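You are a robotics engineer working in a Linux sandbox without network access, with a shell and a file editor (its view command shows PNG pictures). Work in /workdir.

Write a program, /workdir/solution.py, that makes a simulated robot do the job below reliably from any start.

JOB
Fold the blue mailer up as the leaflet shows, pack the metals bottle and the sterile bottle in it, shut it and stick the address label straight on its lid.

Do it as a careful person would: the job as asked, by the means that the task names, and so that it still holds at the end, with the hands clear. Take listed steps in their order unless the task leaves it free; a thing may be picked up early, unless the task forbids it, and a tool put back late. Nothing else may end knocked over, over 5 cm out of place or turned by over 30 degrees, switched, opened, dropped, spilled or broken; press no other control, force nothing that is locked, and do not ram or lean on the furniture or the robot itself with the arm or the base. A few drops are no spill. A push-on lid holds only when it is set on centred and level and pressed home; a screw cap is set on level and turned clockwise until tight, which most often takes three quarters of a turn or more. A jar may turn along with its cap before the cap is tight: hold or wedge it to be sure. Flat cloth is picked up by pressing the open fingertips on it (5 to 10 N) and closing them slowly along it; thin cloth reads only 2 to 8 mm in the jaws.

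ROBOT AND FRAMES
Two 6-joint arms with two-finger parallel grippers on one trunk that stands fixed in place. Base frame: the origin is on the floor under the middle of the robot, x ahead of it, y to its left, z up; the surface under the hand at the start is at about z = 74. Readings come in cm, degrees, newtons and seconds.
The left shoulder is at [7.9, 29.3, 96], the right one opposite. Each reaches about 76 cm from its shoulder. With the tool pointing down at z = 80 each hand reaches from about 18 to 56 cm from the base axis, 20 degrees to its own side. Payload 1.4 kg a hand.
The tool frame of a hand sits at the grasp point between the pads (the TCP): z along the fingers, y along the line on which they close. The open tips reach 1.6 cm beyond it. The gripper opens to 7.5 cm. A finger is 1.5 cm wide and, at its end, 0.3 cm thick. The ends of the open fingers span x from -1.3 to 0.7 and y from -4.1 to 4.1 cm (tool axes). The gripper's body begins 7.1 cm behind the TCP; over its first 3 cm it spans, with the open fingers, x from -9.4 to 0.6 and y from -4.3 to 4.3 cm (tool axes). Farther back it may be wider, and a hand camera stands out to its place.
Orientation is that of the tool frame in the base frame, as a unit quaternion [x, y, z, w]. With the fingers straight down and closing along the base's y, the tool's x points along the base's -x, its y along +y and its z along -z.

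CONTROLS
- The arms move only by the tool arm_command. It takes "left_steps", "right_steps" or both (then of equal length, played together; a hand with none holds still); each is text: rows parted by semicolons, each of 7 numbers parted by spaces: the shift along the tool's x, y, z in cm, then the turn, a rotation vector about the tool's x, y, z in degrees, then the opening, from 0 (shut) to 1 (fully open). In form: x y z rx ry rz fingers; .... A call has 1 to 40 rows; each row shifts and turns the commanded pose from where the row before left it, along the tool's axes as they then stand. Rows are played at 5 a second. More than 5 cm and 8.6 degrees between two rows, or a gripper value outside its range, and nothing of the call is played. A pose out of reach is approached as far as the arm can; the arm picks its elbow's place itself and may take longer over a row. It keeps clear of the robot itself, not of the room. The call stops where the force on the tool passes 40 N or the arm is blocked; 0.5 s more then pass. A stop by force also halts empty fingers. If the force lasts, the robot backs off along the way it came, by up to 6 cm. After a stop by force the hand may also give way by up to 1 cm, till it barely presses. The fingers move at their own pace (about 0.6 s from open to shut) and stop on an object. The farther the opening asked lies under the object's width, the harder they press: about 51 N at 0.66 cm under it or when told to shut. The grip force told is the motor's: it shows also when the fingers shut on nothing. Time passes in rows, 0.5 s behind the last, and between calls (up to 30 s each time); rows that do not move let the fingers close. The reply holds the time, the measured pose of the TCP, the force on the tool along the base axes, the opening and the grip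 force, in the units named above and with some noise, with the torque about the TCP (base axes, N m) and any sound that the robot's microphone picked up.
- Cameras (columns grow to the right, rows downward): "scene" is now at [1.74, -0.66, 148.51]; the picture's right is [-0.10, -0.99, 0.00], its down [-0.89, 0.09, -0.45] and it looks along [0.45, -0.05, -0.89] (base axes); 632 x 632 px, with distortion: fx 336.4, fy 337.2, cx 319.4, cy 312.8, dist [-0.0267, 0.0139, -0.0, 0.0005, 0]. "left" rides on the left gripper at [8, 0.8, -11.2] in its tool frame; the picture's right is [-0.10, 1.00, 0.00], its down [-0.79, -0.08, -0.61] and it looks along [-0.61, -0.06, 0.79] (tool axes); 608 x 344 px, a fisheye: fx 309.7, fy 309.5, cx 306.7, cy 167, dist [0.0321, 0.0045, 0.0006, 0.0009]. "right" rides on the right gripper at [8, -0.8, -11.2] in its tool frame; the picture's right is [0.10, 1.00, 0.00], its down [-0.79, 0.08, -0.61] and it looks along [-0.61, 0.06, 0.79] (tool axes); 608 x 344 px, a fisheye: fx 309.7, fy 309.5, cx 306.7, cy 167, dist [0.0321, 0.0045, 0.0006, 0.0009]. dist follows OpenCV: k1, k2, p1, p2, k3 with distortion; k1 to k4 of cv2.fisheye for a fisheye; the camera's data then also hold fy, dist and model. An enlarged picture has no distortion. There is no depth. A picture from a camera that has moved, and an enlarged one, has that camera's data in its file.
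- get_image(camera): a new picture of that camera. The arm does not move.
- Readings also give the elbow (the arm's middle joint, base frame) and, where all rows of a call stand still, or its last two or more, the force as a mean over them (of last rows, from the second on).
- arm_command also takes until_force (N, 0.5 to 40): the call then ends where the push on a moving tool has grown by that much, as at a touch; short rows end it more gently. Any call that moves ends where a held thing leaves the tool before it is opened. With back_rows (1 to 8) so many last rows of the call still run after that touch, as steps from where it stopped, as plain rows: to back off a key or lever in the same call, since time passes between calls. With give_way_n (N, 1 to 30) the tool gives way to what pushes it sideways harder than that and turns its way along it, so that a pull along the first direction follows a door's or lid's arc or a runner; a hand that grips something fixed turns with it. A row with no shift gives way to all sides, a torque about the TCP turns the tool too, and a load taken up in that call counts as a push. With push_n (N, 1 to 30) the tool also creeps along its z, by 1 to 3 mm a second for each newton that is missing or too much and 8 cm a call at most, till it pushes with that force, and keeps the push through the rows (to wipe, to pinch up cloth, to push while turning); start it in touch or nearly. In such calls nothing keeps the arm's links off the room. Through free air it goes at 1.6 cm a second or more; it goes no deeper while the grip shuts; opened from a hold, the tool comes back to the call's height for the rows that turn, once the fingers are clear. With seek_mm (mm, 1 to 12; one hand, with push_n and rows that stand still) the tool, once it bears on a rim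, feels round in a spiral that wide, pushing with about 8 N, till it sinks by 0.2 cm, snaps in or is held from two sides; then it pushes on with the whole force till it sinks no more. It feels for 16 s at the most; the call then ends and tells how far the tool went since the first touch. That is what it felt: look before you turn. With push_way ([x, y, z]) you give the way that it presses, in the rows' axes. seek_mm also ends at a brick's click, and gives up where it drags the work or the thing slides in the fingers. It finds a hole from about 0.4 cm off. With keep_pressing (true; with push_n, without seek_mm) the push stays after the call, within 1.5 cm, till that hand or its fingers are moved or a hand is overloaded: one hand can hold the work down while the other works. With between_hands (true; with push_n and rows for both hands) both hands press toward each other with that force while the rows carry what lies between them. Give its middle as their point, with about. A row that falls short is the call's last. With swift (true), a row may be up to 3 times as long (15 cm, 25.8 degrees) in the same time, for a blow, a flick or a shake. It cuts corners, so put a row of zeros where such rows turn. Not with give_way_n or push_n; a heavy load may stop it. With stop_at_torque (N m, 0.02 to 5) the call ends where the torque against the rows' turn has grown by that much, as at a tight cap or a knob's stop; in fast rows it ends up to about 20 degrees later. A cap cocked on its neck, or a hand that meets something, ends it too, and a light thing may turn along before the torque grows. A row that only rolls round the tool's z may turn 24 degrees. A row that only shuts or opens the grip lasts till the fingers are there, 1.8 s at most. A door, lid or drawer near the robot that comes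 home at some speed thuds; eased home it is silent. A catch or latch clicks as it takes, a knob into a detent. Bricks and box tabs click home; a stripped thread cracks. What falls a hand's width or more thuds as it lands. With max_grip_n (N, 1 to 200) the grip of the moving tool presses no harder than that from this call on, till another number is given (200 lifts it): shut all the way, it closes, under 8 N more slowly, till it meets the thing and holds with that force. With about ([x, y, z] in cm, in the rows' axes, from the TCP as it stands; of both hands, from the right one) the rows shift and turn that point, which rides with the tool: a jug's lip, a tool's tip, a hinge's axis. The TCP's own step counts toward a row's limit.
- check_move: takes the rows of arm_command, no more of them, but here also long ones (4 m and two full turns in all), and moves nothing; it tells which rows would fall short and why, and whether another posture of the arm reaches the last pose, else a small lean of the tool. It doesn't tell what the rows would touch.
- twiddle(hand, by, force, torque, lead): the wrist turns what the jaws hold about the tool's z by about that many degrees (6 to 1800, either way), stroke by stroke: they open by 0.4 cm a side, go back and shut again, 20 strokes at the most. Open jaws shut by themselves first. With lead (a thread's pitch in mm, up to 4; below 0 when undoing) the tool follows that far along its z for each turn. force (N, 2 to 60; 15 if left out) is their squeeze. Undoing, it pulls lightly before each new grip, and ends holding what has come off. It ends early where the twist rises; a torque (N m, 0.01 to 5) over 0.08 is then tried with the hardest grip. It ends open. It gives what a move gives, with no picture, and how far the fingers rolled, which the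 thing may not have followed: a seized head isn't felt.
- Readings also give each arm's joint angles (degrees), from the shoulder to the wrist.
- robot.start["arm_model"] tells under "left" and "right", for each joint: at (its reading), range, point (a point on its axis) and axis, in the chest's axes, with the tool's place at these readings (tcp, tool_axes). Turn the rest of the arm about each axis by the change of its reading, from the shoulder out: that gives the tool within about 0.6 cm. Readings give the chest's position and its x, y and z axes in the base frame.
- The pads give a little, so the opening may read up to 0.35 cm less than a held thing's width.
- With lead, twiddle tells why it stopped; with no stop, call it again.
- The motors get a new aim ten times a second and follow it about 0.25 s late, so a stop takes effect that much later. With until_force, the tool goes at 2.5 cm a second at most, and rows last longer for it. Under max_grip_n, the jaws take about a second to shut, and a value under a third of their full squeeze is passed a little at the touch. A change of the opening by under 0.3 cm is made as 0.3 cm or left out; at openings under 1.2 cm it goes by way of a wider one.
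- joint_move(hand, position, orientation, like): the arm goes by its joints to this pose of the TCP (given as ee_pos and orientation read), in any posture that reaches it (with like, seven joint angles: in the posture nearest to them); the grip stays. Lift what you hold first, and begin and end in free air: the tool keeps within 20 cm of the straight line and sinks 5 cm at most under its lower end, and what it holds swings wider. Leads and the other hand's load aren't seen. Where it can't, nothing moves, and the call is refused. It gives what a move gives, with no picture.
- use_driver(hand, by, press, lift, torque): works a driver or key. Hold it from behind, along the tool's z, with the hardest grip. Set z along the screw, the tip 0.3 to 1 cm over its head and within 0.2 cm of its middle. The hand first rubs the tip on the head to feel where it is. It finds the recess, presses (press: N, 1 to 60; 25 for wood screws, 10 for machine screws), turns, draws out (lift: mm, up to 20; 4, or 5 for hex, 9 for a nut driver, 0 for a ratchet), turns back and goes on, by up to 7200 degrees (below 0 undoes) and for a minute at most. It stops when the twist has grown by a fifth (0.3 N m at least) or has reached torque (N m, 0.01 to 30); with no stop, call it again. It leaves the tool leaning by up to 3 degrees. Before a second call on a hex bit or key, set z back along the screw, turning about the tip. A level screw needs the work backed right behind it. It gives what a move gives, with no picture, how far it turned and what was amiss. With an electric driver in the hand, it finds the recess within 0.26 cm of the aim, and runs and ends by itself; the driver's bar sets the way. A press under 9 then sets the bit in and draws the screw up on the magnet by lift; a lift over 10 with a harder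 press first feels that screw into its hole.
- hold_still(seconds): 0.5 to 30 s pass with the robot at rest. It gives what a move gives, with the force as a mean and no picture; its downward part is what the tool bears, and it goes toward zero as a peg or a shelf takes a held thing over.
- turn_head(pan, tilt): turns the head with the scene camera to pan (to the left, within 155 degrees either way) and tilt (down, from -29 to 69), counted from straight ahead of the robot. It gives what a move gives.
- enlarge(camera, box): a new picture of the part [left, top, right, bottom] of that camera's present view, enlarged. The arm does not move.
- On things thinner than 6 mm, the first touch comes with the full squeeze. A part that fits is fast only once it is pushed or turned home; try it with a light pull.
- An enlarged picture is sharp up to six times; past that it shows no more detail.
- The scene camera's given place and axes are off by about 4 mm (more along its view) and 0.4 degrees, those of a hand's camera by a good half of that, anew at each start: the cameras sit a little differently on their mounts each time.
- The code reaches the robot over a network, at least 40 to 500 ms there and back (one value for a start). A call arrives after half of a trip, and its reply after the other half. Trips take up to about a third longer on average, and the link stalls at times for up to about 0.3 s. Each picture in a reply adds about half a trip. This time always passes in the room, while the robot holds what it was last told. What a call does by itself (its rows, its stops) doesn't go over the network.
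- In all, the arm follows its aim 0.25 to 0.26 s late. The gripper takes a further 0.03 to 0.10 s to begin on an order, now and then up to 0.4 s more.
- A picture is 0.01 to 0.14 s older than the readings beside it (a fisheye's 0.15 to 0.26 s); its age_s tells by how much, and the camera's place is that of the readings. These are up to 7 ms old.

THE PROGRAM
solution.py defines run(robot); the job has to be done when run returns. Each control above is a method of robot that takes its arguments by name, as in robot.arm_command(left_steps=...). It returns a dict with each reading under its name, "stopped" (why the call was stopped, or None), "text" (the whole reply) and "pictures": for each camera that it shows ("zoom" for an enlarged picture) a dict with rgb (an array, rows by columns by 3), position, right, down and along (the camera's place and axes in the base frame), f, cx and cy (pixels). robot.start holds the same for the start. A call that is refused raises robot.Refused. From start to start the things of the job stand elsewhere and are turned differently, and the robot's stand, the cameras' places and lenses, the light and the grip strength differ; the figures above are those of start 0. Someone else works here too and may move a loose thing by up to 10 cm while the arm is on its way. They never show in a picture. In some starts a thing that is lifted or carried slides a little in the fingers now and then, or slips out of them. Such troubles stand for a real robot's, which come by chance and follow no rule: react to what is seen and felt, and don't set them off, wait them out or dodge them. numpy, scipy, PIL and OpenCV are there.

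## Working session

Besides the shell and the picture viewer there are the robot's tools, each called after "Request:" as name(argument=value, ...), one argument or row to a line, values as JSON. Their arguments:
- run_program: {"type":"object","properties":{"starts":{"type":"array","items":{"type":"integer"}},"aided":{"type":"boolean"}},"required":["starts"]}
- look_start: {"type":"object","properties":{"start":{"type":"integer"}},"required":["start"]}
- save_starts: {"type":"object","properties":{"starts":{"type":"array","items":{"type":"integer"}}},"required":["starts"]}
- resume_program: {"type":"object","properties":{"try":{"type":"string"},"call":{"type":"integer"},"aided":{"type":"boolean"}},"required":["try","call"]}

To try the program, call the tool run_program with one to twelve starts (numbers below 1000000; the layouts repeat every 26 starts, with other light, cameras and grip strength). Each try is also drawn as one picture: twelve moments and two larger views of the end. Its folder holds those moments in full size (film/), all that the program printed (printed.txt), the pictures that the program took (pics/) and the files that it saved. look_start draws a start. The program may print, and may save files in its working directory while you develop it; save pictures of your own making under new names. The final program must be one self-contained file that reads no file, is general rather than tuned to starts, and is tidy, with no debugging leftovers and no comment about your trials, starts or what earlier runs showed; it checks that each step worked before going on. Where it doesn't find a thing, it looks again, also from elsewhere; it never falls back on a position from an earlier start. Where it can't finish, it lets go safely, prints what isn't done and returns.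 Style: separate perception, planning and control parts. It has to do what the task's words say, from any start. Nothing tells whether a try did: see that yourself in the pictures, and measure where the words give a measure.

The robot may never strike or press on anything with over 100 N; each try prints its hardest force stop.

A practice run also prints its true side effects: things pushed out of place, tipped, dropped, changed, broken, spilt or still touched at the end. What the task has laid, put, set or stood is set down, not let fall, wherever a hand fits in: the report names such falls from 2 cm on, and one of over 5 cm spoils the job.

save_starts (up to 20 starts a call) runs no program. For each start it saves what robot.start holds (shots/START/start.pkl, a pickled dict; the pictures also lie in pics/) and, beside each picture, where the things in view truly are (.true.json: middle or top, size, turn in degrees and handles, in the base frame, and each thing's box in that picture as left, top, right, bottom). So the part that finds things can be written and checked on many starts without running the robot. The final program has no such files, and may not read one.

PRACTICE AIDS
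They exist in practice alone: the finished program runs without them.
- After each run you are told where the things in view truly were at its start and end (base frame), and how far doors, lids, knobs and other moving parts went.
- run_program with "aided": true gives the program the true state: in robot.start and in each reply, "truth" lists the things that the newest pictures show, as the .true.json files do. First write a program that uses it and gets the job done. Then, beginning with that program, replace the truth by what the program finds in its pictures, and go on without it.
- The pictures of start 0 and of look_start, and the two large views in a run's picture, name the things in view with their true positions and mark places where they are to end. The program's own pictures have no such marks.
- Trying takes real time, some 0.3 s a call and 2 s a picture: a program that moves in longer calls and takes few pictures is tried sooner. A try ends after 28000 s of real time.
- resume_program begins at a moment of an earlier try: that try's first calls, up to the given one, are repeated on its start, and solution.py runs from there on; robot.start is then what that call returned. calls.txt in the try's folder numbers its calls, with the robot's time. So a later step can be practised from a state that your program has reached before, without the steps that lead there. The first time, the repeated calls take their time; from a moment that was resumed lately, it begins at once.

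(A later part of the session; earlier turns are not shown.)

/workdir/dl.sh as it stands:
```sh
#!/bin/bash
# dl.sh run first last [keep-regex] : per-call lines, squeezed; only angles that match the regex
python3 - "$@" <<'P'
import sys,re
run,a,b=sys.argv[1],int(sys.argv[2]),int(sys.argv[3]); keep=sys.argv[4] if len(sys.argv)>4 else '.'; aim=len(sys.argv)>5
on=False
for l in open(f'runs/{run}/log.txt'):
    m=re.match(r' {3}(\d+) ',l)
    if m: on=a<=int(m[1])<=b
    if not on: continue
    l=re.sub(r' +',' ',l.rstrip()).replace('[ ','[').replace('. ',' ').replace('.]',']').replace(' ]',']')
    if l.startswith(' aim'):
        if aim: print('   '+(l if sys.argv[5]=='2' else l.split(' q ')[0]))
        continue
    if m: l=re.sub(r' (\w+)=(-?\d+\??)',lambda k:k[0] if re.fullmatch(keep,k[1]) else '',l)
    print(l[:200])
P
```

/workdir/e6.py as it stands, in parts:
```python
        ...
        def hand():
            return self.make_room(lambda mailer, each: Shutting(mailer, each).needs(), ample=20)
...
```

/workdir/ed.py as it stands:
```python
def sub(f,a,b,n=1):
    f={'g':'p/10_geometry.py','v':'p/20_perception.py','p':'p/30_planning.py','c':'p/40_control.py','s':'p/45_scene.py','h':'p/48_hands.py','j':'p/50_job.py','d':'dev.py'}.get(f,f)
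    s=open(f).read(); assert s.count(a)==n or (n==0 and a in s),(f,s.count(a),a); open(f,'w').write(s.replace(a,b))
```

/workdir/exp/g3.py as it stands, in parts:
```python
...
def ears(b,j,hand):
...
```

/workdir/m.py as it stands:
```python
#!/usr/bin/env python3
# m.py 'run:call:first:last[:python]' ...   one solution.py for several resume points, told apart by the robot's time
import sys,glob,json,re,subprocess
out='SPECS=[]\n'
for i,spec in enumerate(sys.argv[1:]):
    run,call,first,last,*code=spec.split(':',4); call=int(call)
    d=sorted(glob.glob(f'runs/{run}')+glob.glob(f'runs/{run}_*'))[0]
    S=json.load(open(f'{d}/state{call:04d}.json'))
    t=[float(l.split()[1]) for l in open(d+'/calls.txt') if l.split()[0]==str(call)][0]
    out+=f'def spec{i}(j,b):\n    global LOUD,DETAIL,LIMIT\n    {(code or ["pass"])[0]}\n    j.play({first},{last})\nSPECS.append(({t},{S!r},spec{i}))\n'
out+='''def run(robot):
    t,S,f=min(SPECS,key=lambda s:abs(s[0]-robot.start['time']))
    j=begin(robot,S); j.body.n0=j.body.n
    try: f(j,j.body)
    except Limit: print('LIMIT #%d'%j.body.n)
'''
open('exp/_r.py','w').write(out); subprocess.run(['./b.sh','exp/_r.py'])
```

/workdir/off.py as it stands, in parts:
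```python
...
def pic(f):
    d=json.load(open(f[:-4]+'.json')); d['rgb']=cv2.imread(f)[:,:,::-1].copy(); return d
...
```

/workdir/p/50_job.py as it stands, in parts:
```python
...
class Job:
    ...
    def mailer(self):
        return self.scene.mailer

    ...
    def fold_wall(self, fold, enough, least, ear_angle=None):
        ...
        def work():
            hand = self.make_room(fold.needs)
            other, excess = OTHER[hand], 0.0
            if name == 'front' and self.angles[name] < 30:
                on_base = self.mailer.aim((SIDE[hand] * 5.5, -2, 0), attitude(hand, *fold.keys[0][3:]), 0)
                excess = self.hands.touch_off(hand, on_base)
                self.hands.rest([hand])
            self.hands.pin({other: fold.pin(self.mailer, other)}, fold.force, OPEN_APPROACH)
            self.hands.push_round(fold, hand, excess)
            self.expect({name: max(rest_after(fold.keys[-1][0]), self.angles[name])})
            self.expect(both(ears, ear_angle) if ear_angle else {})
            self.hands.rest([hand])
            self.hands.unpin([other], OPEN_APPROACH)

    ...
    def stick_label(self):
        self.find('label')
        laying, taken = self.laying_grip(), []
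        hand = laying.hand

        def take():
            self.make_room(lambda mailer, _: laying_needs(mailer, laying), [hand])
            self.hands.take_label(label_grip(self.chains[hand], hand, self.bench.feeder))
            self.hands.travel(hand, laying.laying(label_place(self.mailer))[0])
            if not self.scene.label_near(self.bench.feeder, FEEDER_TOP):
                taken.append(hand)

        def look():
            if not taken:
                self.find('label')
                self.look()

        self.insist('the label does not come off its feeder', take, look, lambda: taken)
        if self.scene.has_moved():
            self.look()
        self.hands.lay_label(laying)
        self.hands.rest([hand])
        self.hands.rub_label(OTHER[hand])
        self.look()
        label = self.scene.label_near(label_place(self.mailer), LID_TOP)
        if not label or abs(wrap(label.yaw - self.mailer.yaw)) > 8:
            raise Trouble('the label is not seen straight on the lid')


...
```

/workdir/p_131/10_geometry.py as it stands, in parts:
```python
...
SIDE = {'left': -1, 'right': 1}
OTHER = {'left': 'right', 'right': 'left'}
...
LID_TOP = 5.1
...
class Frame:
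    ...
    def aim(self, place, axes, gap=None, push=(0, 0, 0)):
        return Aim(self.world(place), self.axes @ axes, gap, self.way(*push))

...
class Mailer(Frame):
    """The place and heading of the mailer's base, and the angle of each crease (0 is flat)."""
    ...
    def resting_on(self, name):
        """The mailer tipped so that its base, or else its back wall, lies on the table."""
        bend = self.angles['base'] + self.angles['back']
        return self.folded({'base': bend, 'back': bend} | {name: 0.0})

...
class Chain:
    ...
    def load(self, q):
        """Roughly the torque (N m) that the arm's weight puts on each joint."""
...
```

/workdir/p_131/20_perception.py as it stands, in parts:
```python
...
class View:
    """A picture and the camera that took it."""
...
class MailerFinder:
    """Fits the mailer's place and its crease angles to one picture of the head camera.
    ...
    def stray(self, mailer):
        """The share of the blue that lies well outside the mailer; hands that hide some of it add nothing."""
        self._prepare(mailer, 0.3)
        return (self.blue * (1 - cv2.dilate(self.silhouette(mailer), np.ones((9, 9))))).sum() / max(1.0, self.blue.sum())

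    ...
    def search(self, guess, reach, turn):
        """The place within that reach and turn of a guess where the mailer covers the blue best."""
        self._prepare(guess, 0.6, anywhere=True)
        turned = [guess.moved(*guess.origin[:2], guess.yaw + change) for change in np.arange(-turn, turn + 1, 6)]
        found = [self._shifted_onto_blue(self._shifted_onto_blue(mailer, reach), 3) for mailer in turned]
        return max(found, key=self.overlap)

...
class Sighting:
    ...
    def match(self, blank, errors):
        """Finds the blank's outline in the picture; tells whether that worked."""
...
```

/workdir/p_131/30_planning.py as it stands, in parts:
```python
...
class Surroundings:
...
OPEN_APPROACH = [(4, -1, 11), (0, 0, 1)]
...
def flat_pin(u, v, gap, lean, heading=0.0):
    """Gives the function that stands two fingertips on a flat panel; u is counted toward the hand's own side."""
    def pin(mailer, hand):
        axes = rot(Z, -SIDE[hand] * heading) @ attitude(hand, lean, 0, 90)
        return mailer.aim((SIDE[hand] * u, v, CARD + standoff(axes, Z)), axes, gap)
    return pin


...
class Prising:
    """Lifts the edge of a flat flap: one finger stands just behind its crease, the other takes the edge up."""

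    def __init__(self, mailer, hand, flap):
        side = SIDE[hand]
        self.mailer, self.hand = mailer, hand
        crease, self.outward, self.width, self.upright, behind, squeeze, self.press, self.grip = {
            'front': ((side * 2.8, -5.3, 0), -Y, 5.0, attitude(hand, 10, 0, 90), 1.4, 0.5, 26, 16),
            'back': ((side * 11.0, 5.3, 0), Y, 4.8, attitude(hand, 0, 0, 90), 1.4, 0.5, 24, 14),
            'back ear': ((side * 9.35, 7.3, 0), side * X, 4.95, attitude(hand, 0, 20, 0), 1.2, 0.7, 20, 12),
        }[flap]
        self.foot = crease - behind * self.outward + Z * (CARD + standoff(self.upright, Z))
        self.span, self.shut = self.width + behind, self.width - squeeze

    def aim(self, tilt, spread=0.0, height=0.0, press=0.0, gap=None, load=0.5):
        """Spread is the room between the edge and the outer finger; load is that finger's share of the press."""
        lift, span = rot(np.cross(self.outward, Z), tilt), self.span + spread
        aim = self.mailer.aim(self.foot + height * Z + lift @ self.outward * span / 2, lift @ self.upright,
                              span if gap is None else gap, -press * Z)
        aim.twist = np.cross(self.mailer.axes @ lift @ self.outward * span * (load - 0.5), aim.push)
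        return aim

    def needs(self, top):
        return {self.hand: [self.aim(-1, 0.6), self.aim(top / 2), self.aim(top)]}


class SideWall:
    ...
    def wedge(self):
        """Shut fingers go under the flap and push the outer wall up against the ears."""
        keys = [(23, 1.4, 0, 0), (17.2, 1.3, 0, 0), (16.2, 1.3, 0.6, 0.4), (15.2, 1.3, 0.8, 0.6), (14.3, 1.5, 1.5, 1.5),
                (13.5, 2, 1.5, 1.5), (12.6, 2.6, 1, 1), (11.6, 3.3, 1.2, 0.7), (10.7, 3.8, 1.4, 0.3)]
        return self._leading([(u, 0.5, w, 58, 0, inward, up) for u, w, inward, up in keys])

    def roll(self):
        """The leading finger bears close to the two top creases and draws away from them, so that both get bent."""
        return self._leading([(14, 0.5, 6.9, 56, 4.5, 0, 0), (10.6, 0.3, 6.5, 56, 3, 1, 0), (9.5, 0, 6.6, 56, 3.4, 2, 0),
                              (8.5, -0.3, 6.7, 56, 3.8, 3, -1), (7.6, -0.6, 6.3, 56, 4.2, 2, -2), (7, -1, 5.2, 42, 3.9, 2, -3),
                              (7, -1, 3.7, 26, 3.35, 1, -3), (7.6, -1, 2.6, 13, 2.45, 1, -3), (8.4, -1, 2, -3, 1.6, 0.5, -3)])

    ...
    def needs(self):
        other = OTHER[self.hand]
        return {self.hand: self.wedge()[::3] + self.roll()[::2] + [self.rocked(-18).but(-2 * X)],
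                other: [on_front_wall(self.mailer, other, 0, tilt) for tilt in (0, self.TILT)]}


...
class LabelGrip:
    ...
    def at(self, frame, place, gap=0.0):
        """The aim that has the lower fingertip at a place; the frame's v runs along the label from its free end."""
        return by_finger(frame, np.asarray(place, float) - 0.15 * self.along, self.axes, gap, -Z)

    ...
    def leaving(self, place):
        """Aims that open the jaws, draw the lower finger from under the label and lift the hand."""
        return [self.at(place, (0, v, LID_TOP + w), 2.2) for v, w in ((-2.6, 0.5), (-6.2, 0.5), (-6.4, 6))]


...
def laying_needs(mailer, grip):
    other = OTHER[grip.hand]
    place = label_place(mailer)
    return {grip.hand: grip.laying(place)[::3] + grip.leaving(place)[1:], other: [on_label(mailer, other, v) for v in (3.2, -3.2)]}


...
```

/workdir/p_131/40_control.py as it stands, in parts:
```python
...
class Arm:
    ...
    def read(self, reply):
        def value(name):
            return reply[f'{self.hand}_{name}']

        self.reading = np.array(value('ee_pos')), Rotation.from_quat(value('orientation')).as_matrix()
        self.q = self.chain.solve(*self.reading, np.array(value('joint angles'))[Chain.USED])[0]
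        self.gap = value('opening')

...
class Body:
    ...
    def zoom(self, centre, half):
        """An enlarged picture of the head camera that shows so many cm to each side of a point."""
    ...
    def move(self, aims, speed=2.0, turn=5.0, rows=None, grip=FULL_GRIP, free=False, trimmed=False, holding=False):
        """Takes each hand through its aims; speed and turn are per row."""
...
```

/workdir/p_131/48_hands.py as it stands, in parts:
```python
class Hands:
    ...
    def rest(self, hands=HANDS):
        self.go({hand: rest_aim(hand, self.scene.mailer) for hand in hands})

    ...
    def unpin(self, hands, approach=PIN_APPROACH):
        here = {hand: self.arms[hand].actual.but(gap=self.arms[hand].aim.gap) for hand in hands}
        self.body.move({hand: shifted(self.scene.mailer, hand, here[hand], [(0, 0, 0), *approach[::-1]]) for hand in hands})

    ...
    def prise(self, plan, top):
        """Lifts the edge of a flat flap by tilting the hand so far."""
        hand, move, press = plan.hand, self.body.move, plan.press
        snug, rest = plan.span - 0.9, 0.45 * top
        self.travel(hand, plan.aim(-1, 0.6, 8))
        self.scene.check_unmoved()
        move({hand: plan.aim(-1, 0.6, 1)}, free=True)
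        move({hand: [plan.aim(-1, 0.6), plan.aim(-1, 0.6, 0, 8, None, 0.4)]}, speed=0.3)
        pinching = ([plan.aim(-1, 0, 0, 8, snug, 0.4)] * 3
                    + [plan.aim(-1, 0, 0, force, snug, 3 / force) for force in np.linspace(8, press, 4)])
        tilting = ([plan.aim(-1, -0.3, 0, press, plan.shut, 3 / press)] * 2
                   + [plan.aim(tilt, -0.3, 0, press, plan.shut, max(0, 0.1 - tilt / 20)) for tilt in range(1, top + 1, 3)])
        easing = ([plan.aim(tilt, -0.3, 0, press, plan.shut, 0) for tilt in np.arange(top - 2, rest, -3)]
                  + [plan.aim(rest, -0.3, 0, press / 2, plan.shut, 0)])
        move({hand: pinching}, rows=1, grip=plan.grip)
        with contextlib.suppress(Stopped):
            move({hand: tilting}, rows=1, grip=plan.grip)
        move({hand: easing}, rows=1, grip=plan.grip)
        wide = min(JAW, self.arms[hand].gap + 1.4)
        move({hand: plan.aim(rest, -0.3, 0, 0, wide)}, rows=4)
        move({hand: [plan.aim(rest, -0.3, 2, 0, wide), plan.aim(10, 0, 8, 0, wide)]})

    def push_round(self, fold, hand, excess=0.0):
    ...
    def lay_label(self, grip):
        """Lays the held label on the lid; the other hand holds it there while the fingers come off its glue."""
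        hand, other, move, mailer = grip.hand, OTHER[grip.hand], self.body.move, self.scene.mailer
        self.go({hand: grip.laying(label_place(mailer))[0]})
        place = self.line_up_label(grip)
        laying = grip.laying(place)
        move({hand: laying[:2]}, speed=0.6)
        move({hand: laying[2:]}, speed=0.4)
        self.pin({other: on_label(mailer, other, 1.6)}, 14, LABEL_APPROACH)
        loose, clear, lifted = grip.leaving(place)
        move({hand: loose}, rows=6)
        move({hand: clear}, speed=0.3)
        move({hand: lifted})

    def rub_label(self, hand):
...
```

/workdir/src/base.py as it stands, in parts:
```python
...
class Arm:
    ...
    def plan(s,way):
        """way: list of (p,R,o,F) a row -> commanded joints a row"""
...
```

View /workdir/v/s.png

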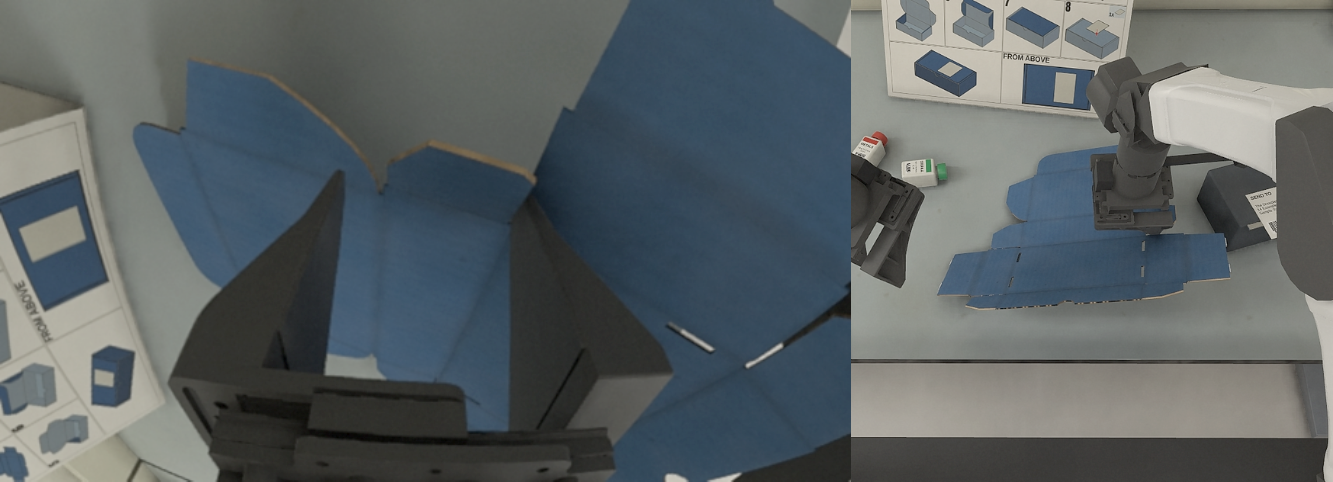

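```bash
cd /workdir && grep -n "def stray" -A14 p/20_perception.py; grep -n "class MailerFinder" -A28 p/20_perception.py; cat > t72.py <<'E'
exec(open('off.py').read())
import re
out=[]
for d in sorted(glob.glob('runs/1[23]*_start*')):
    try: L=open(d+'/log.txt').read().split('\n')
    except: continue
    L=[l for l in L if not l.startswith('   ')]
    for a,b in zip(L,L[1:]):
        m=re.match(r' prise#\d+-\d+ (\w+) (\d+)',a); n=re.match(r' look#(\d+)',b)
        if m and n:
            D=pickle.load(open(f'{d}/look{int(n[1]):04d}.pkl','rb'))
            f=MailerFinder(View(D['pic'],D['he']),D['ob']); out.append((int(m[2]),round(f.stray(Mailer(*D['guess'])),2)))
for t in sorted({t for t,_ in out}): print(t,sorted(float(s) for k,s in out if k==t))
E
python3 t72.py
```

```text
184:    def stray(self, mailer):
185-        """The share of the blue that lies well outside the mailer; hands that hide some of it add nothing."""
186-        self._prepare(mailer, 0.3)
187-        return (self.blue * (1 - cv2.dilate(self.silhouette(mailer), np.ones((9, 9))))).sum() / max(1.0, self.blue.sum())
188-
189-    def _shifted_onto_blue(self, mailer, reach):
190-        pad = int(reach * self.shrink * self.view.focal[0] / np.linalg.norm(mailer.origin - self.view.pose[0])) + 1
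191-        fits = cv2.matchTemplate(np.pad(self.blue, pad), self.silhouette(mailer), cv2.TM_CCORR)
192-        shift = (np.array(cv2.minMaxLoc(fits)[3]) - pad) / self.shrink
193-        pixels = self.view.project(mailer.origin + np.array([0 * X, X, Y]))
194-        move = np.linalg.solve((pixels[1:] - pixels[0]).T, shift)
195-        return mailer.moved(*(mailer.origin[:2] + move), mailer.yaw)
196-
197-    def search(self, guess, reach, turn):
198-        """The place within that reach and turn of a guess where the mailer covers the blue best."""
144:class MailerFinder:
145-    """Fits the mailer's place and its crease angles to one picture of the head camera.
146-
147-    Other blue is given as the points on the table's plane that it covers in the picture; these count for nothing.
148-    """
149-
150-    def __init__(self, view, other_blue):
151-        self.view = view
152-        self.shrink = 1.0
153-        self.blue = self.counted = None
154-        self.clear = np.ones(view.blueness.shape, np.uint8)
155-        for pixel in view.project(other_blue, view.given).astype(int).tolist():
156-            cv2.circle(self.clear, pixel, int(view.focal[0] / 180) + 1, 0, -1)
157-        logs = np.log(view.smooth + 8)
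158-        self.gradient = np.dstack([cv2.Sobel(logs, -1, *order, scale=1 / 8) for order in ((1, 0), (0, 1))])
159-
160-    def _prepare(self, mailer, cell, anywhere=False):
161-        """Makes a small picture of the blue patches at the mailer, with pixels of about that many cm."""
162-        distance = np.linalg.norm(mailer.origin - self.view.pose[0])
163-        self.shrink = min(1.0, distance / self.view.focal[0] / cell)
164-        blue = cv2.morphologyEx((self.view.blueness > View.BLUE).astype(np.uint8), cv2.MORPH_OPEN, np.ones((3, 3)))
165-        outlines, _ = cv2.findContours(cv2.morphologyEx(blue, cv2.MORPH_CLOSE, np.ones((9, 9))), cv2.RETR_EXTERNAL,
166-                                       cv2.CHAIN_APPROX_SIMPLE)
167-        drawn = cv2.convexHull(self.view.project(mailer.cloud()).astype(np.int32))
168-        patches = [line for line in outlines if cv2.contourArea(line) > 15 * (self.view.focal[0] / distance) ** 2
169-                   and (anywhere or cv2.intersectConvexConvex(drawn, cv2.convexHull(line))[0] > cv2.contourArea(line) / 4)]
170-        self.blue = shrunk(cv2.drawContours(0 * blue, patches, -1, 1, -1) * self.clear, self.shrink)
171-        self.counted = shrunk(self.clear, self.shrink)
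172-
25 [0.0, -0.0, -0.0, 0.0, 0.0, 0.0, 0.0, 0.0, 0.0, 0.0, -0.0, -0.0, 0.0, 0.0, 0.0, -0.0, 0.0, 0.0, 0.0, 0.0, 0.0, 0.0, -0.0, 0.0, 0.0, 0.0, 0.0, 0.0, 0.0, 0.019999999552965164]
36 [0.0, -0.0, 0.0, -0.0, 0.0, 0.0, 0.0, 0.0, -0.0, -0.0, 0.0, -0.0, 0.0, 0.0, -0.0, 0.0, 0.0, 0.0, 0.0, 0.0, 0.0, -0.0, 0.0, 0.0, 0.0, -0.0, 0.0, -0.0, -0.0, 0.0]
37 [-0.0, -0.0, 0.0, -0.0, -0.0, 0.0, -0.0, 0.0, -0.0, 0.0, 0.0, 0.0, -0.0, -0.0, 0.0, 0.0, 0.0, -0.0, -0.0, -0.0, -0.0, 0.0, -0.0, 0.0, 0.0, 0.0, 0.0, 0.0, 0.0, 0.0, 0.0, 0.0]
42 [-0.0, -0.0, -0.0, -0.0, 0.0, 0.0, 0.0, 0.0, 0.0, 0.0, 0.0, -0.0, -0.0, 0.0, 0.0, 0.0, -0.0, -0.0, 0.0, -0.0, 0.0, -0.0, -0.0, -0.0, -0.0, -0.0]
49 [-0.0, 0.0, 0.0, 0.0, 0.0, 0.0, 0.0, -0.0, 0.009999999776482582, 0.009999999776482582, 0.009999999776482582, 0.009999999776482582, 0.009999999776482582, 0.019999999552965164, 0.019999999552965164, 0.019999999552965164, 0.019999999552965164, 0.019999999552965164, 0.019999999552965164, 0.019999999552965164, 0.019999999552965164, 0.019999999552965164, 0.019999999552965164, 0.019999999552965164, 0.019999999552965164, 0.019999999552965164, 0.029999999329447746, 0.029999999329447746, 0.029999999329447746, 0.029999999329447746]
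```

```bash
cd /workdir && ls runs/133_start216/pics | tail -6; cat > t73.py <<'E'
exec(open('off.py').read())
v=View(pic('runs/131_start216/pics/135_zoom.png')); f=MailerFinder(v,np.zeros((0,3)))
m=f.search(Mailer(41,-5,-90),10,20); m,ov=f.fit(m,{},set()); print(m.pose,ov,f.stray(m))
for n in sorted(glob.glob('runs/133_start216/pics/*zoom.png'))[-1:]:
    v=View(pic(n)); print(n,MailerFinder(v,np.zeros((0,3))).stray(m))
E
python3 t73.py
```

```text
174_right.json
174_right.png
175_scene.json
175_scene.png
176_zoom.json
176_zoom.png
[ 42.2  -7.  -89.1] 0.9681443 0.0
runs/133_start216/pics/176_zoom.png 0.026047649
```

```bash
cd /workdir && cat > solution.py <<'E'
import cv2, numpy as np
from scipy.spatial.transform import Rotation as R
def show(robot,r,n):
    T={t['name'][12:]:t for t in robot.get_image(camera='scene').get('truth',[]) if 'mailer' in t['name']}
    print(n,r['right_ee_pos'],r['right_opening'],r['right_wrist_force'],*[(k,T[k]['centre'],T[k].get('now')) for k in ('','right inner wall','back wall') if k in T])
def run(robot):
    s=robot.start; A=R.from_quat(s['right_orientation']).as_matrix(); show(robot,s,0)
    r=robot.get_image(camera='right'); cv2.imwrite('a_right.png',r['pictures']['right']['rgb'][:,:,::-1])
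    sy=-np.sign(A[0,1]); rx=np.sign(np.cross(A[:,0],A[:,2])[0]); g=5.84/7.5
    print(A.round(2),sy,rx)
    r=robot.arm_command(right_steps=';'.join([f'0 0 0 {rx*5} 0 0 {g}']*4),about=[0,sy*2.9,1.6]); show(robot,r,1)
    r=robot.arm_command(right_steps=';'.join([f'0 0 -1 0 0 0 {g}']*3)); show(robot,r,2)
    r=robot.arm_command(right_steps=';'.join([f'0 0 -2 0 0 0 {g}']*3)); show(robot,r,3)
E
```

```text
(no output)
```

Request:
resume_program(
  try="131_start216",
  call=141,
  aided=true,
)

```text
start 216: the program ran to its end; ended at 251 s after 8 calls; force stops 0; side effects: none; picture: runs/134_start216/film.png
truly, at the start (base frame, cm): blue mailer middle [42.3, -6.0, 74.1], turned -69.0 degrees; metals bottle middle [66.5, 29.2, 75.7], turned -113.0 degrees; blue mailer inside top [42.7, -5.9, 74.2], turned -69.0 degrees; sterile bottle middle [61.8, 19.5, 75.7], turned -172.0 degrees; address label middle [49.8, -34.0, 81.5], turned -73.0 degrees; blue mailer right front ear middle [39.3, -19.6, 74.1], turned to -0.0 degrees (shut 90.0, open 0.0); blue mailer front wall middle [35.0, -8.7, 74.1], turned to 0.0 degrees (shut 90.0, open 0.0); blue mailer right outer wall middle [46.6, -17.3, 74.1], turned to 0.0 degrees (shut 90.0, open 0.0); blue mailer right wall top middle [47.5, -19.9, 74.1], turned to 0.0 degrees (shut 90.0, open 0.0); blue mailer right inner wall middle [48.5, -22.4, 74.1], turned to 0.0 degrees (shut 90.0, open 0.0); blue mailer right back ear middle [53.6, -14.2, 74.1], turned to 0.0 degrees (shut 90.0, open 0.0); blue mailer left front ear middle [31.1, 2.2, 74.1], turned to -0.0 degrees (shut 90.0, open 0.0); blue mailer back wall middle [49.6, -3.3, 74.1], turned to -0.0 degrees (shut 90.0, open 0.0);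 label feeder middle [53.9, -32.7, 77.7], turned -73.0 degrees; blue mailer left outer wall middle [38.0, 5.3, 74.1], turned to 0.0 degrees (shut 90.0, open 0.0); blue mailer left wall top middle [37.1, 7.9, 74.1], turned to 0.0 degrees (shut 90.0, open 0.0)
truly, at the end (base frame, cm): blue mailer middle [37.8, -4.7, 78.3], turned -94.0 degrees; metals bottle middle [66.5, 29.2, 75.7], turned -113.0 degrees; blue mailer inside top [38.2, -4.7, 78.4], turned -94.0 degrees; sterile bottle middle [61.8, 19.5, 75.7], turned -172.0 degrees; address label middle [49.8, -34.0, 81.5], turned -73.0 degrees; blue mailer right back ear middle [44.3, -16.2, 81.7], turned to 16.3 degrees (shut 90.0, open 0.0); blue mailer right outer wall middle [36.9, -16.4, 80.9], turned to 0.4 degrees (shut 90.0, open 0.0); blue mailer right wall top middle [36.7, -19.1, 81.6], turned to 1.2 degrees (shut 90.0, open 0.0); blue mailer right inner wall middle [36.5, -21.7, 82.2], turned to 0.1 degrees (shut 90.0, open 0.0); blue mailer right lid wing middle [52.4, -15.7, 82.6], turned to 0.3 degrees (shut 90.0, open 0.0); blue mailer back wall middle [45.5, -5.2, 78.6], turned to 16.1 degrees (shut 90.0, open 0.0); blue mailer right front ear middle [29.5, -15.2, 81.9], turned to 0.2 degrees (shut 90.0, open 0.0); blue mailer lid middle [53.0, -5.4, 80.2], turned to -1.6 degrees (shut 90.0, open 0.0); blue mailer front wall middle [30.2, -3.8, 79.4], turned to 18.8 degrees (shut 90.0, open 0.0); blue mailer left inner wall middle [39.1, 12.4, 74.8], turned to 0.3 degrees (shut 90.0, open 0.0); blue mailer left front ear middle [31.2, 7.5, 76.9], turned to 0.0 degrees (shut 90.0, open 0.0)
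truly, parts that move: blue mailer right front ear turns from 90 (shut) to 0 (open) degrees: -0 at the start, -0 to 0.2 on the way, 0.2 at the end; blue mailer front wall turns from 90 (shut) to 0 (open) degrees: 0 at the start, 0 to 47 on the way, 18.8 at the end; blue mailer right outer wall turns from 90 (shut) to 0 (open) degrees: 0 at the start, -8.6 to 0.5 on the way, 0.4 at the end; blue mailer right wall top turns from 90 (shut) to 0 (open) degrees: 0 at the start, 0 to 1.4 on the way, 1.2 at the end; blue mailer right inner wall turns from 90 (shut) to 0 (open) degrees: 0 at the start, 0 to 0.1 on the way, 0.1 at the end; blue mailer right back ear turns from 90 (shut) to 0 (open) degrees: 0 at the start, 0 to 37.6 on the way, 16.3 at the end; blue mailer left front ear turns from 90 (shut) to 0 (open) degrees: -0 at the start, -0 to -0 on the way, 0 at the end; blue mailer back wall turns from 90 (shut) to 0 (open) degrees: -0 at the start, -0.2 to 48.2 on the way, 16.1 at the end
0 [48.97, -16.07, 76.91] 5.84 [-0.9, -0.1, -1.2] ('', [41.0, -5.5, 74.2], None) ('right inner wall', [41.2, -23.0, 74.2], 0.1) ('back wall', [48.8, -5.4, 74.8], 16.2)
[[ 0.01 -0.92  0.38]
 [-1.   -0.02 -0.02]
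 [ 0.02 -0.38 -0.92]] 1.0 1.0
1 [48.35, -15.94, 77.77] 5.84 [2.2, 0.5, -1.4] ('', [41.5, -5.5, 74.3], None) ('right inner wall', [41.8, -23.0, 74.4], 0.1) ('back wall', [49.2, -5.4, 75.0], 16.2)
2 [47.24, -15.48, 80.33] 5.84 [3.6, 0.6, -2.3] ('', [40.6, -5.1, 75.9], None) ('right inner wall', [40.5, -22.5, 77.1], 0.1) ('back wall', [48.3, -5.0, 76.6], 16.2)
3 [43.31, -15.13, 85.32] 5.84 [2.9, 1.3, -1.1] ('', [37.5, -4.6, 79.2], None) ('right inner wall', [36.0, -21.6, 82.8], 0.1) ('back wall', [45.2, -5.1, 79.7], 16.2)
```

```bash
cd /workdir/runs/134_start216 && python3 -c "
import cv2,numpy as np
a=cv2.imread('a_right.png')[60:240,200:440]; a=cv2.resize(a,None,fx=3.5,fy=3.5,interpolation=cv2.INTER_CUBIC); cv2.imwrite('/workdir/v/s.png',(255*(a/255)**.55).astype(np.uint8))"
```

```text
(no output)
```

View /workdir/v/s.png

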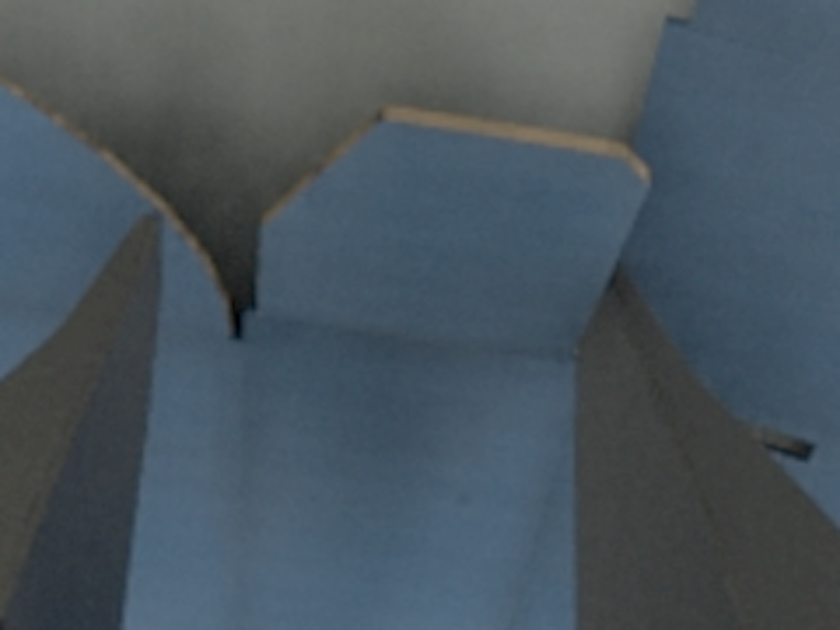

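```bash
cd /workdir && python3 - <<'E'
exec(open('ed.py').read())
sub('p','''    """Lifts the edge of a flat flap: one finger stands just behind its crease, the other takes the edge up."""
''','''    """Lifts the edge of a flat flap: one finger stands just behind its crease, the other takes the edge up.

    At the back wall the first finger can stick in the slit beside the ear, so the other hand holds the blank as it leaves.
    """
''')
sub('p','''        self.span, self.shut = self.width + behind, self.width - squeeze
''','''        self.span, self.shut = self.width + behind, self.width - squeeze
        self.pins = {OTHER[hand]: flat_pin(6.5, 0, 4, 38)(mailer.resting_on('base'), OTHER[hand])} if flap == 'back' else {}
''')
sub('p','''        return {self.hand: [self.aim(-1, 0.6), self.aim(top / 2), self.aim(top)]}
''','''        return {self.hand: [self.aim(-1, 0.6), self.aim(top / 2), self.aim(top)]} | {hand: [aim] for hand, aim in self.pins.items()}
''')
sub('h','''        move({hand: [plan.aim(rest, -0.3, 2, 0, wide), plan.aim(10, 0, 8, 0, wide)]})
''','''        if plan.pins:
            self.pin(plan.pins, 6, OPEN_APPROACH)
        move({hand: [plan.aim(rest, -0.3, 2, 0, wide), plan.aim(10, 0, 8, 0, wide)]})
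        self.unpin(plan.pins, OPEN_APPROACH)
''')
sub('p','''        """Aims that open the jaws, draw the lower finger from under the label and lift the hand."""
        return [self.at(place, (0, v, LID_TOP + w), 2.2) for v, w in ((-2.6, 0.5), (-6.2, 0.5), (-6.4, 6))]
''','''        """Aims that open the jaws, draw the lower finger from under the label and take the hand up and aside."""
        return [self.at(place, (SIDE[self.hand] * u, v, LID_TOP + w), 2.2)
                for u, v, w in ((0, -2.6, 0.5), (0, -6.2, 0.5), (0, -6.4, 6), (13, -5, 8))]
''')
sub('h','''        loose, clear, lifted = grip.leaving(place)
        move({hand: loose}, rows=6)
        move({hand: clear}, speed=0.3)
        move({hand: lifted})
''','''        loose, clear, *away = grip.leaving(place)
        move({hand: loose}, rows=6)
        move({hand: clear}, speed=0.3)
        move({hand: away})
''')
sub('p',"grip.leaving(place)[1:], other","grip.leaving(place)[1:3], other")
sub('j','''        self.hands.rest([hand])
        self.hands.rub_label''','''        self.hands.rub_label''')
E
./dl.sh 132_start214 461 490 'L[OTI]W?|LWT|LOW|LIW' | cut -c1-170
```

```text
 461 R[4.2 -5.5 9.1]4.5/0 <29 F[-1 -0 -1] | [-0.3 0.4] -1
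 463 R[4.5 -5.5 2.3]4.5/0 <28 F[-0 0 2] | [-0.3 0.4] -1
 464 R[4.7 -5.7 2.2]0.1/60 <27 F[-4 2 -1] | [-0.3 -0.2] 0
 465 L[-23.1 0.4 6.3]0.0/46 <58 F[3 -3 1] R[4.8 -5.7 2.2]0.1/60 <27 F[-5 2 1] | [-0.2 -0.2] 0
 466 L[-23.2 0.6 1.7]0.0/46 <58 F[4 -3 2] R[4.8 -5.7 2.2]0.1/60 <27 F[-5 2 0] | [-0.2 -0.2] 0
 467 L[-23.2 0.7 1.7]0.0/46 <58 F[4 -3 3] R[5.1 -5.8 3.1]0.1/60 <36 F[-4 3 -2] | [-0.1 -0.2] -1
 468 L[-17.3 0.7 1.4]0.0/46 <58 F[-4 2 -2] R[5.1 -5.8 3.2]0.1/60 <37 F[-4 2 -2] | [-0.1 -0.2] -1
 469 L[-17.3 0.7 1.3]0.0/46 <58 F[-4 2 -4] R[4.9 -5.7 2.6]0.1/60 <27 F[5 -3 13] | [0.5 -0.1] -1 LI=8 LO=6 LT=9
 470 L[-14.9 0.8 1.6]0.0/46 <58 F[-7 0 -4] R[4.9 -5.7 2.6]0.1/60 <27 F[5 -4 14] | [0.5 -0.1] -1 LI=15 LO=8 LT=24
 471 L[-13.4 1.1 2.7]0.0/46 <59 F[-4 1 -2] R[4.9 -5.7 2.6]0.1/61 <27 F[3 -2 14] | [0.5 -0.1] -1 LI=15 LO=7 LT=87
 472 L[-11 0.3 3.5]0.0/46 <60 F[-5 2 -3] R[4.9 -5.7 2.6]0.1/60 <27 F[5 -2 12] | [0.5 -0.1] -1 LI=12 LO=6 LT=120
 473 L[-11.3 0.3 5.5]3.0/0 <56 F[-4 2 -1] R[4.9 -5.7 2.6]0.1/60 <27 F[4 -2 13] | [0.5 -0.1] -1 LI=10 LO=5 LT=102
 474 L[-10.3 -0.1 5.3]3.3/0 <57 F[-3 2 -2] R[4.9 -5.7 2.6]0.1/60 <27 F[4 -3 13] | [0.5 -0.1] -1 LI=11 LO=5 LT=116
 475 L[-9.1 -0.4 5.3]3.9/0 <57 F[-5 2 -2] R[4.9 -5.7 2.6]0.1/60 <27 F[5 -2 12] | [0.5 -0.1] -1 LI=12 LO=3 LT=128
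 476 L[-8.8 -0.6 4.2]4.2/0 <55 F[-3 2 -1] R[4.9 -5.7 2.6]0.1/60 <27 F[4 -2 13] | [0.5 -0.1] -1 LI=12 LT=142
 477 L[-8.5 -1.1 3.7]3.9/0 <42 F[-2 3 -1] R[4.9 -5.7 2.6]0.1/60 <27 F[4 -2 12] | [0.5 -0.1] -1 LI=11 LT=145
 478 L[-8.6 -1.3 2.8]3.3/0 <26 F[-1 1 1] R[4.9 -5.7 2.6]0.1/60 <27 F[4 -2 13] | [0.4 -0.1] -1 LI=10 LT=147
 479 L[-8.7 -1.3 2.3]2.4/0 <14 F[-1 3 0] R[4.9 -5.7 2.6]0.1/60 <27 F[4 -1 12] | [0.4 -0.1] -1 LI=10 LT=150
 480 L[-8.8 -1.3 2.3]2.4/0 <13 F[-1 3 -1] R[4.9 -5.9 2.5]4.5/0 <27 F[-0 0 -2] | [0.4 -0.1] -1 LI=10 LT=149
 481 L[-8.8 -1.3 2.3]2.4/0 <13 F[-0 3 -1] R[5 -5.8 9.1]4.5/0 <26 F[2 -0 -3] | [0.4 -0.1] -1 LI=10 LT=149
 482 L[-8.8 -1.3 2.3]2.4/0 <13 F[-1 3 -1] | [0.4 -0.1] -1 LI=10 LT=149
 483 L[-9.1 -1 2.1]1.6/1 <-2 F[1 0 3] | [0.5 -0] -1 LI=10 LT=147
 484 L[-8.8 -0.5 2.4]0.1/60 <-3 F[-2 -0 4] | [0.1 1.1] 1 LI=5 LT=96
 !raise_side#460-484: the side wall does not fold double
 485 L[-8.6 -0.3 2.6]0.1/60 <-2 F[-2 1 -1] | [0.3 1.3] 0 LI=5 LT=92
 486 L[-8.4 0.1 2.9]1.6/0 <-2 F[1 2 -2] | [0.7 1.4] 0 LI=5 LT=92
 487 L[-8.5 -2.3 9.2]1.6/0 <-2 F[-0 -0 -3] | [0.7 1.4] 0 LI=5 LT=92
 488 | [0.7 1.4] 0 LI=5 LT=92
 look#489 (41.1 16.4 -93)d[-0.4 -0.3]-0 ov0.96 LO=0 LT=92(33) LI=5(72)
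 490 L[-33.3 6.9 10.3]7.0/0 <6 F[-0 -2 -2] | [-0.3 0.4] 0 LI=5 LT=92
```

```bash
cd /workdir && cat > t74.py <<'E'
import glob,re
for d in sorted(glob.glob('runs/130_start*')+glob.glob('runs/132_start*'))[:9]:
    L=[re.sub(r' +',' ',l).replace('[ ','[') for l in open(d+'/log.txt') if re.match(r'   \d+ ',l)]
    for i,l in enumerate(L):
        m=re.search(r'([LR])\[-?17\.\d? -?\d?\.\d? 1\.\d?\]0.\d/\d+ <5\d.*',l)
        if m and i+6<len(L) and not re.search(r'([LR])\[-?17\.',L[i+1]):
            h=m[1]; out=[]
            for k in L[i:i+6]:
                t=re.search(h+r'\[(\S+) +\S+ +(\S+)\]',k); g=lambda n:(re.search(' '+h+n+r'=(-?\d+)',k) or [0,'0'])[1]
                out.append('(%s,%s)%s/%s/%s'%(t[1].lstrip('-'),t[2],g('O'),g('T'),g('I')) if t else '-')
            print(d[-3:],h,re.search(r'\| \[(\S+)',L[i])[1],*out)
E
python3 t74.py
```

```text
119 R -0.8 (17.4,1.3)12/7/6 (14.4,2.2)23/16/10 (12.5,2.7)42/7/4 (10.9,3.2)66/5/0 (11.3,5.4)82/5/0 (10.2,5.7)90/7/3
120 L 0.6 (17.2,1.1)9/8/7 (14.4,1.4)13/21/14 (13.6,2.3)25/18/9 (11.2,4.1)60/8/4 (11.2,5.1)74/9/4 (9.9,5.3)85/9/5
120 R -0.5 (17.4,1.2)11/8/7 (14.7,1.9)18/19/12 (12.3,2.5)42/8/4 (10.8,3.4)69/6/3 (11.3,5.2)82/6/2 (10.1,5.4)90/12/6
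121 L 0.9 (17.3,1.3)10/8/7 (14.6,1.8)17/19/13 (12.8,2.4)34/12/9 (10.3,3.8)72/6/4 (11.3,5.4)78/6/4 (10.1,5.6)88/7/4
122 L 0.9 (17.4,1.1)11/6/5 (14.5,1.8)17/20/11 (12.6,2.4)37/11/5 (10.6,3.6)68/7/0 (11.3,5.1)79/7/0 (10.2,5.3)88/8/0
122 R -0.3 (17.8,1.1)10/5/5 (14.7,1.8)17/17/14 (12.5,2.9)42/5/4 (10.8,2.9)60/5/4 (11.4,5.2)77/5/3 (10.2,5.4)87/6/4
123 L 0.3 (17.4,1.2)11/6/6 (14.5,1.9)20/18/10 (12.5,2.6)41/8/3 (10.7,3.4)68/6/0 - (10.1,5.5)90/7/0
123 R -0.9 (17.4,1.2)9/8/7 (14.6,1.7)16/20/13 (13.5,2.3)28/17/8 - (10.4,3.6)72/6/4 (11.4,5.1)78/6/4
124 R -1.1 (17.3,1.4)11/7/6 (14.3,1.9)22/15/12 (12.6,2.5)39/7/6 (10.8,3.4)66/5/4 (11.3,5.3)79/4/4 (10.,5.6)89/6/4
124 L 0.4 (17.4,1.1)8/7/7 (14.6,1.5)13/23/13 (13.8,2.2)22/22/10 (11.2,4.4)62/9/3 (11.4,5.3)74/9/3 (10.1,5.2)86/10/3
125 L 0.5 (17.4,1.4)12/8/7 (14.8,1.8)18/21/10 (12.5,2.4)41/9/3 (10.5,3.9)75/7/0 (11.3,5.3)80/7/0 (10.2,5.5)89/8/0
125 R -0.8 (17.4,1.3)10/7/6 (14.6,1.8)16/18/14 (13.7,2.3)25/16/11 (10.8,3.3)61/5/4 (11.4,5.5)74/7/5 (10.,5.3)86/7/5
126 L 0.4 (17.4,1.3)11/6/5 - (12.9,3.1)41/6/5 (10.2,3.6)74/6/5 (11.3,5.5)77/6/5 (9.9,5.4)89/7/5
127 R 0.1 (17.3,1.3)10/8/7 (14.4,1.7)19/20/10 (12.6,2.7)40/9/3 (10.8,3.4)66/7/0 (11.3,5.2)79/7/0 (10.1,5.7)89/8/0
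```

```bash
cd /workdir && python3 - <<'E'
exec(open('ed.py').read())
sub('p','''        """Shut fingers go under the flap and push the outer wall up against the ears."""
        keys = [(23, 1.4, 0, 0), (17.2, 1.3, 0, 0), (16.2, 1.3, 0.6, 0.4), (15.2, 1.3, 0.8, 0.6), (14.3, 1.5, 1.5, 1.5),
                (13.5, 2, 1.5, 1.5), (12.6, 2.6, 1, 1), (11.6, 3.3, 1.2, 0.7), (10.7, 3.8, 1.4, 0.3)]
''','''        """Shut fingers go under the flap as far as the outer wall, and push that up against the ears."""
        keys = [(23, 1.4, 0, 0), (12.6, 1.3, 0.6, 0.4), (12.2, 1.8, 1, 1), (11.8, 2.5, 1, 1), (11.3, 3.2, 1.2, 0.7),
                (10.7, 3.8, 1.4, 0.3)]
''')
sub('p',"self.wedge()[::3] + self.roll()[::2]","self.wedge()[:2] + self.roll()[::2]")
E
./m.py "132_start214:460:5:5:DETAIL=('raise_side',); j.on=('',); LIMIT=60" "132_start214:489:5:5:DETAIL=('raise_side',); j.on=('',); LIMIT=60"; grep -n "look#\|^ [a-z!]" runs/132_start214/log.txt | sed -n '/look#4[3-9]/,$p' | cut -c1-150 | head -14
```

```text
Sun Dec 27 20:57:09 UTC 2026
73: look#43 (40.7 4.3 -89)d[-0.4 -0.5]+0 ov0.97 
92: calibrate#44-72 left 0.47 [ 0.3 -1.1  1.   1.7  1.   1.4] [ 0.5 -0.5 -0.6]
95: look#74 (40.7 4.5 -89)d[-0.4 -0.3]+0 ov0.97 
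114: calibrate#74-102 right 0.56 [-0.  -0.4  0.2  5.2 -0.8 -2.9] [ 1.7 -0.7 -0.9]
117: look#104 (40.7 4.5 -89)d[-0.4 -0.3]+0 ov0.97 
134: slide#104-112 2/2 -> [ 42.   4. -89.]
139: look#115 (41.9 4.2 -89)d[-0.4 -0.4]+0 ov0.97 
156: prise#115-124 left 25
159: look#126 (41.9 4.3 -89)d[-0.4 -0.3]+0 ov0.97 front=6?
176: prise#126-135 left 37
179: look#137 (42.2 4.3 -89)d[-0.4 -0.4]-0 ov0.97 front=17?
196: prise#137-146 left 36
199: look#148 (42.3 3.9 -89)d[-0.3 -0.4]+0 ov0.97 LBE=10
216: prise#148-157 left 42
```

Request:
resume_program(
  try="132_start214",
  call=460,
  aided=true,
)

```text
start 214: the program ran to its end; ended at 1114 s after 64 calls; force stops 0; side effects: kit mailer front is still touched; picture: runs/135_start214/film.png
truly, at the start (base frame, cm): blue mailer middle [39.0, 12.2, 74.1], turned -99.0 degrees; metals bottle middle [44.2, 32.5, 75.9], turned -60.0 degrees; blue mailer inside top [39.4, 12.2, 74.2], turned -99.0 degrees; sterile bottle middle [55.3, 30.4, 75.7], turned -34.0 degrees; address label middle [45.3, -30.7, 81.5], turned -58.0 degrees; blue mailer right front ear middle [29.7, 1.9, 74.1], turned to -0.0 degrees (shut 90.0, open 0.0); blue mailer right inner wall middle [36.4, -5.1, 74.1], turned to 0.0 degrees (shut 90.0, open 0.0); blue mailer right wall top middle [36.8, -2.4, 74.1], turned to 0.0 degrees (shut 90.0, open 0.0); blue mailer right outer wall middle [37.2, 0.3, 74.1], turned to 0.0 degrees (shut 90.0, open 0.0); blue mailer left front ear middle [33.2, 24.9, 74.1], turned to -0.0 degrees (shut 90.0, open 0.0); blue mailer left outer wall middle [40.9, 24.2, 74.1], turned to -0.0 degrees (shut 90.0, open 0.0); blue mailer left wall top middle [41.3, 26.9, 74.1], turned to -0.0 degrees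 (shut 90.0, open 0.0); blue mailer left inner wall middle [41.7, 29.5, 74.1], turned to -0.0 degrees (shut 90.0, open 0.0); blue mailer front wall middle [31.4, 13.4, 74.1], turned to -0.0 degrees (shut 90.0, open 0.0); blue mailer left back ear middle [48.4, 22.6, 74.1], turned to 0.0 degrees (shut 90.0, open 0.0); blue mailer right back ear middle [44.8, -0.4, 74.1], turned to 0.0 degrees (shut 90.0, open 0.0)
truly, at the end (base frame, cm): blue mailer middle [39.5, 19.4, 74.1], turned -90.0 degrees; metals bottle middle [55.0, 36.6, 75.7], turned -90.0 degrees; blue mailer inside top [39.9, 19.4, 74.2], turned -90.0 degrees; sterile bottle middle [52.0, 48.1, 75.7], turned -120.0 degrees; address label middle [45.3, -30.7, 81.5], turned -58.0 degrees; blue mailer right wall top middle [39.4, 10.0, 79.1], turned to 95.9 degrees (shut 90.0, open 0.0); blue mailer right outer wall middle [39.4, 9.8, 76.6], turned to 89.5 degrees (shut 90.0, open 0.0); blue mailer right inner wall middle [39.4, 10.3, 76.6], turned to 84.2 degrees (shut 90.0, open 0.0); blue mailer left front ear middle [36.4, 29.4, 76.4], turned to 73.6 degrees (shut 90.0, open 0.0); blue mailer front wall middle [34.2, 19.5, 76.6], turned to 90.3 degrees (shut 90.0, open 0.0); blue mailer right front ear middle [36.4, 10.1, 76.4], turned to 89.5 degrees (shut 90.0, open 0.0); blue mailer right back ear middle [42.5, 10.0, 76.5], turned to 89.4 degrees (shut 90.0, open 0.0); blue mailer right lid wing middle [44.6, 8.9, 84.5], turned to 16.4 degrees (shut 90.0, open 0.0); blue mailer left outer wall middle [39.6, 31.5, 74.1], turned to 0.2 degrees (shut 90.0, open 0.0); blue mailer left back ear middle [42.7, 29.5, 76.5], turned to 71.6 degrees (shut 90.0, open 0.0); blue mailer left wall top middle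 [39.6, 34.2, 74.1], turned to 0.7 degrees (shut 90.0, open 0.0)
truly, parts that move: blue mailer right front ear turns from 90 (shut) to 0 (open) degrees: -0 at the start, -41 to 150.7 on the way, 89.5 at the end; blue mailer right inner wall turns from 90 (shut) to 0 (open) degrees: 0 at the start, 0 to 126.2 on the way, 84.2 at the end; blue mailer right wall top turns from 90 (shut) to 0 (open) degrees: 0 at the start, 0 to 96.9 on the way, 95.9 at the end; blue mailer right outer wall turns from 90 (shut) to 0 (open) degrees: 0 at the start, 0 to 90.6 on the way, 89.5 at the end; blue mailer left front ear turns from 90 (shut) to 0 (open) degrees: -0 at the start, -41 to 141.8 on the way, 73.6 at the end; blue mailer left outer wall turns from 90 (shut) to 0 (open) degrees: -0 at the start, -5.4 to 6.7 on the way, 0.2 at the end; blue mailer left wall top turns from 90 (shut) to 0 (open) degrees: -0 at the start, -1.2 to 2.2 on the way, 0.7 at the end; blue mailer left inner wall turns from 90 (shut) to 0 (open) degrees: -0 at the start, -0 to 2.1 on the way, 0.7 at the end
LIMIT #524
```

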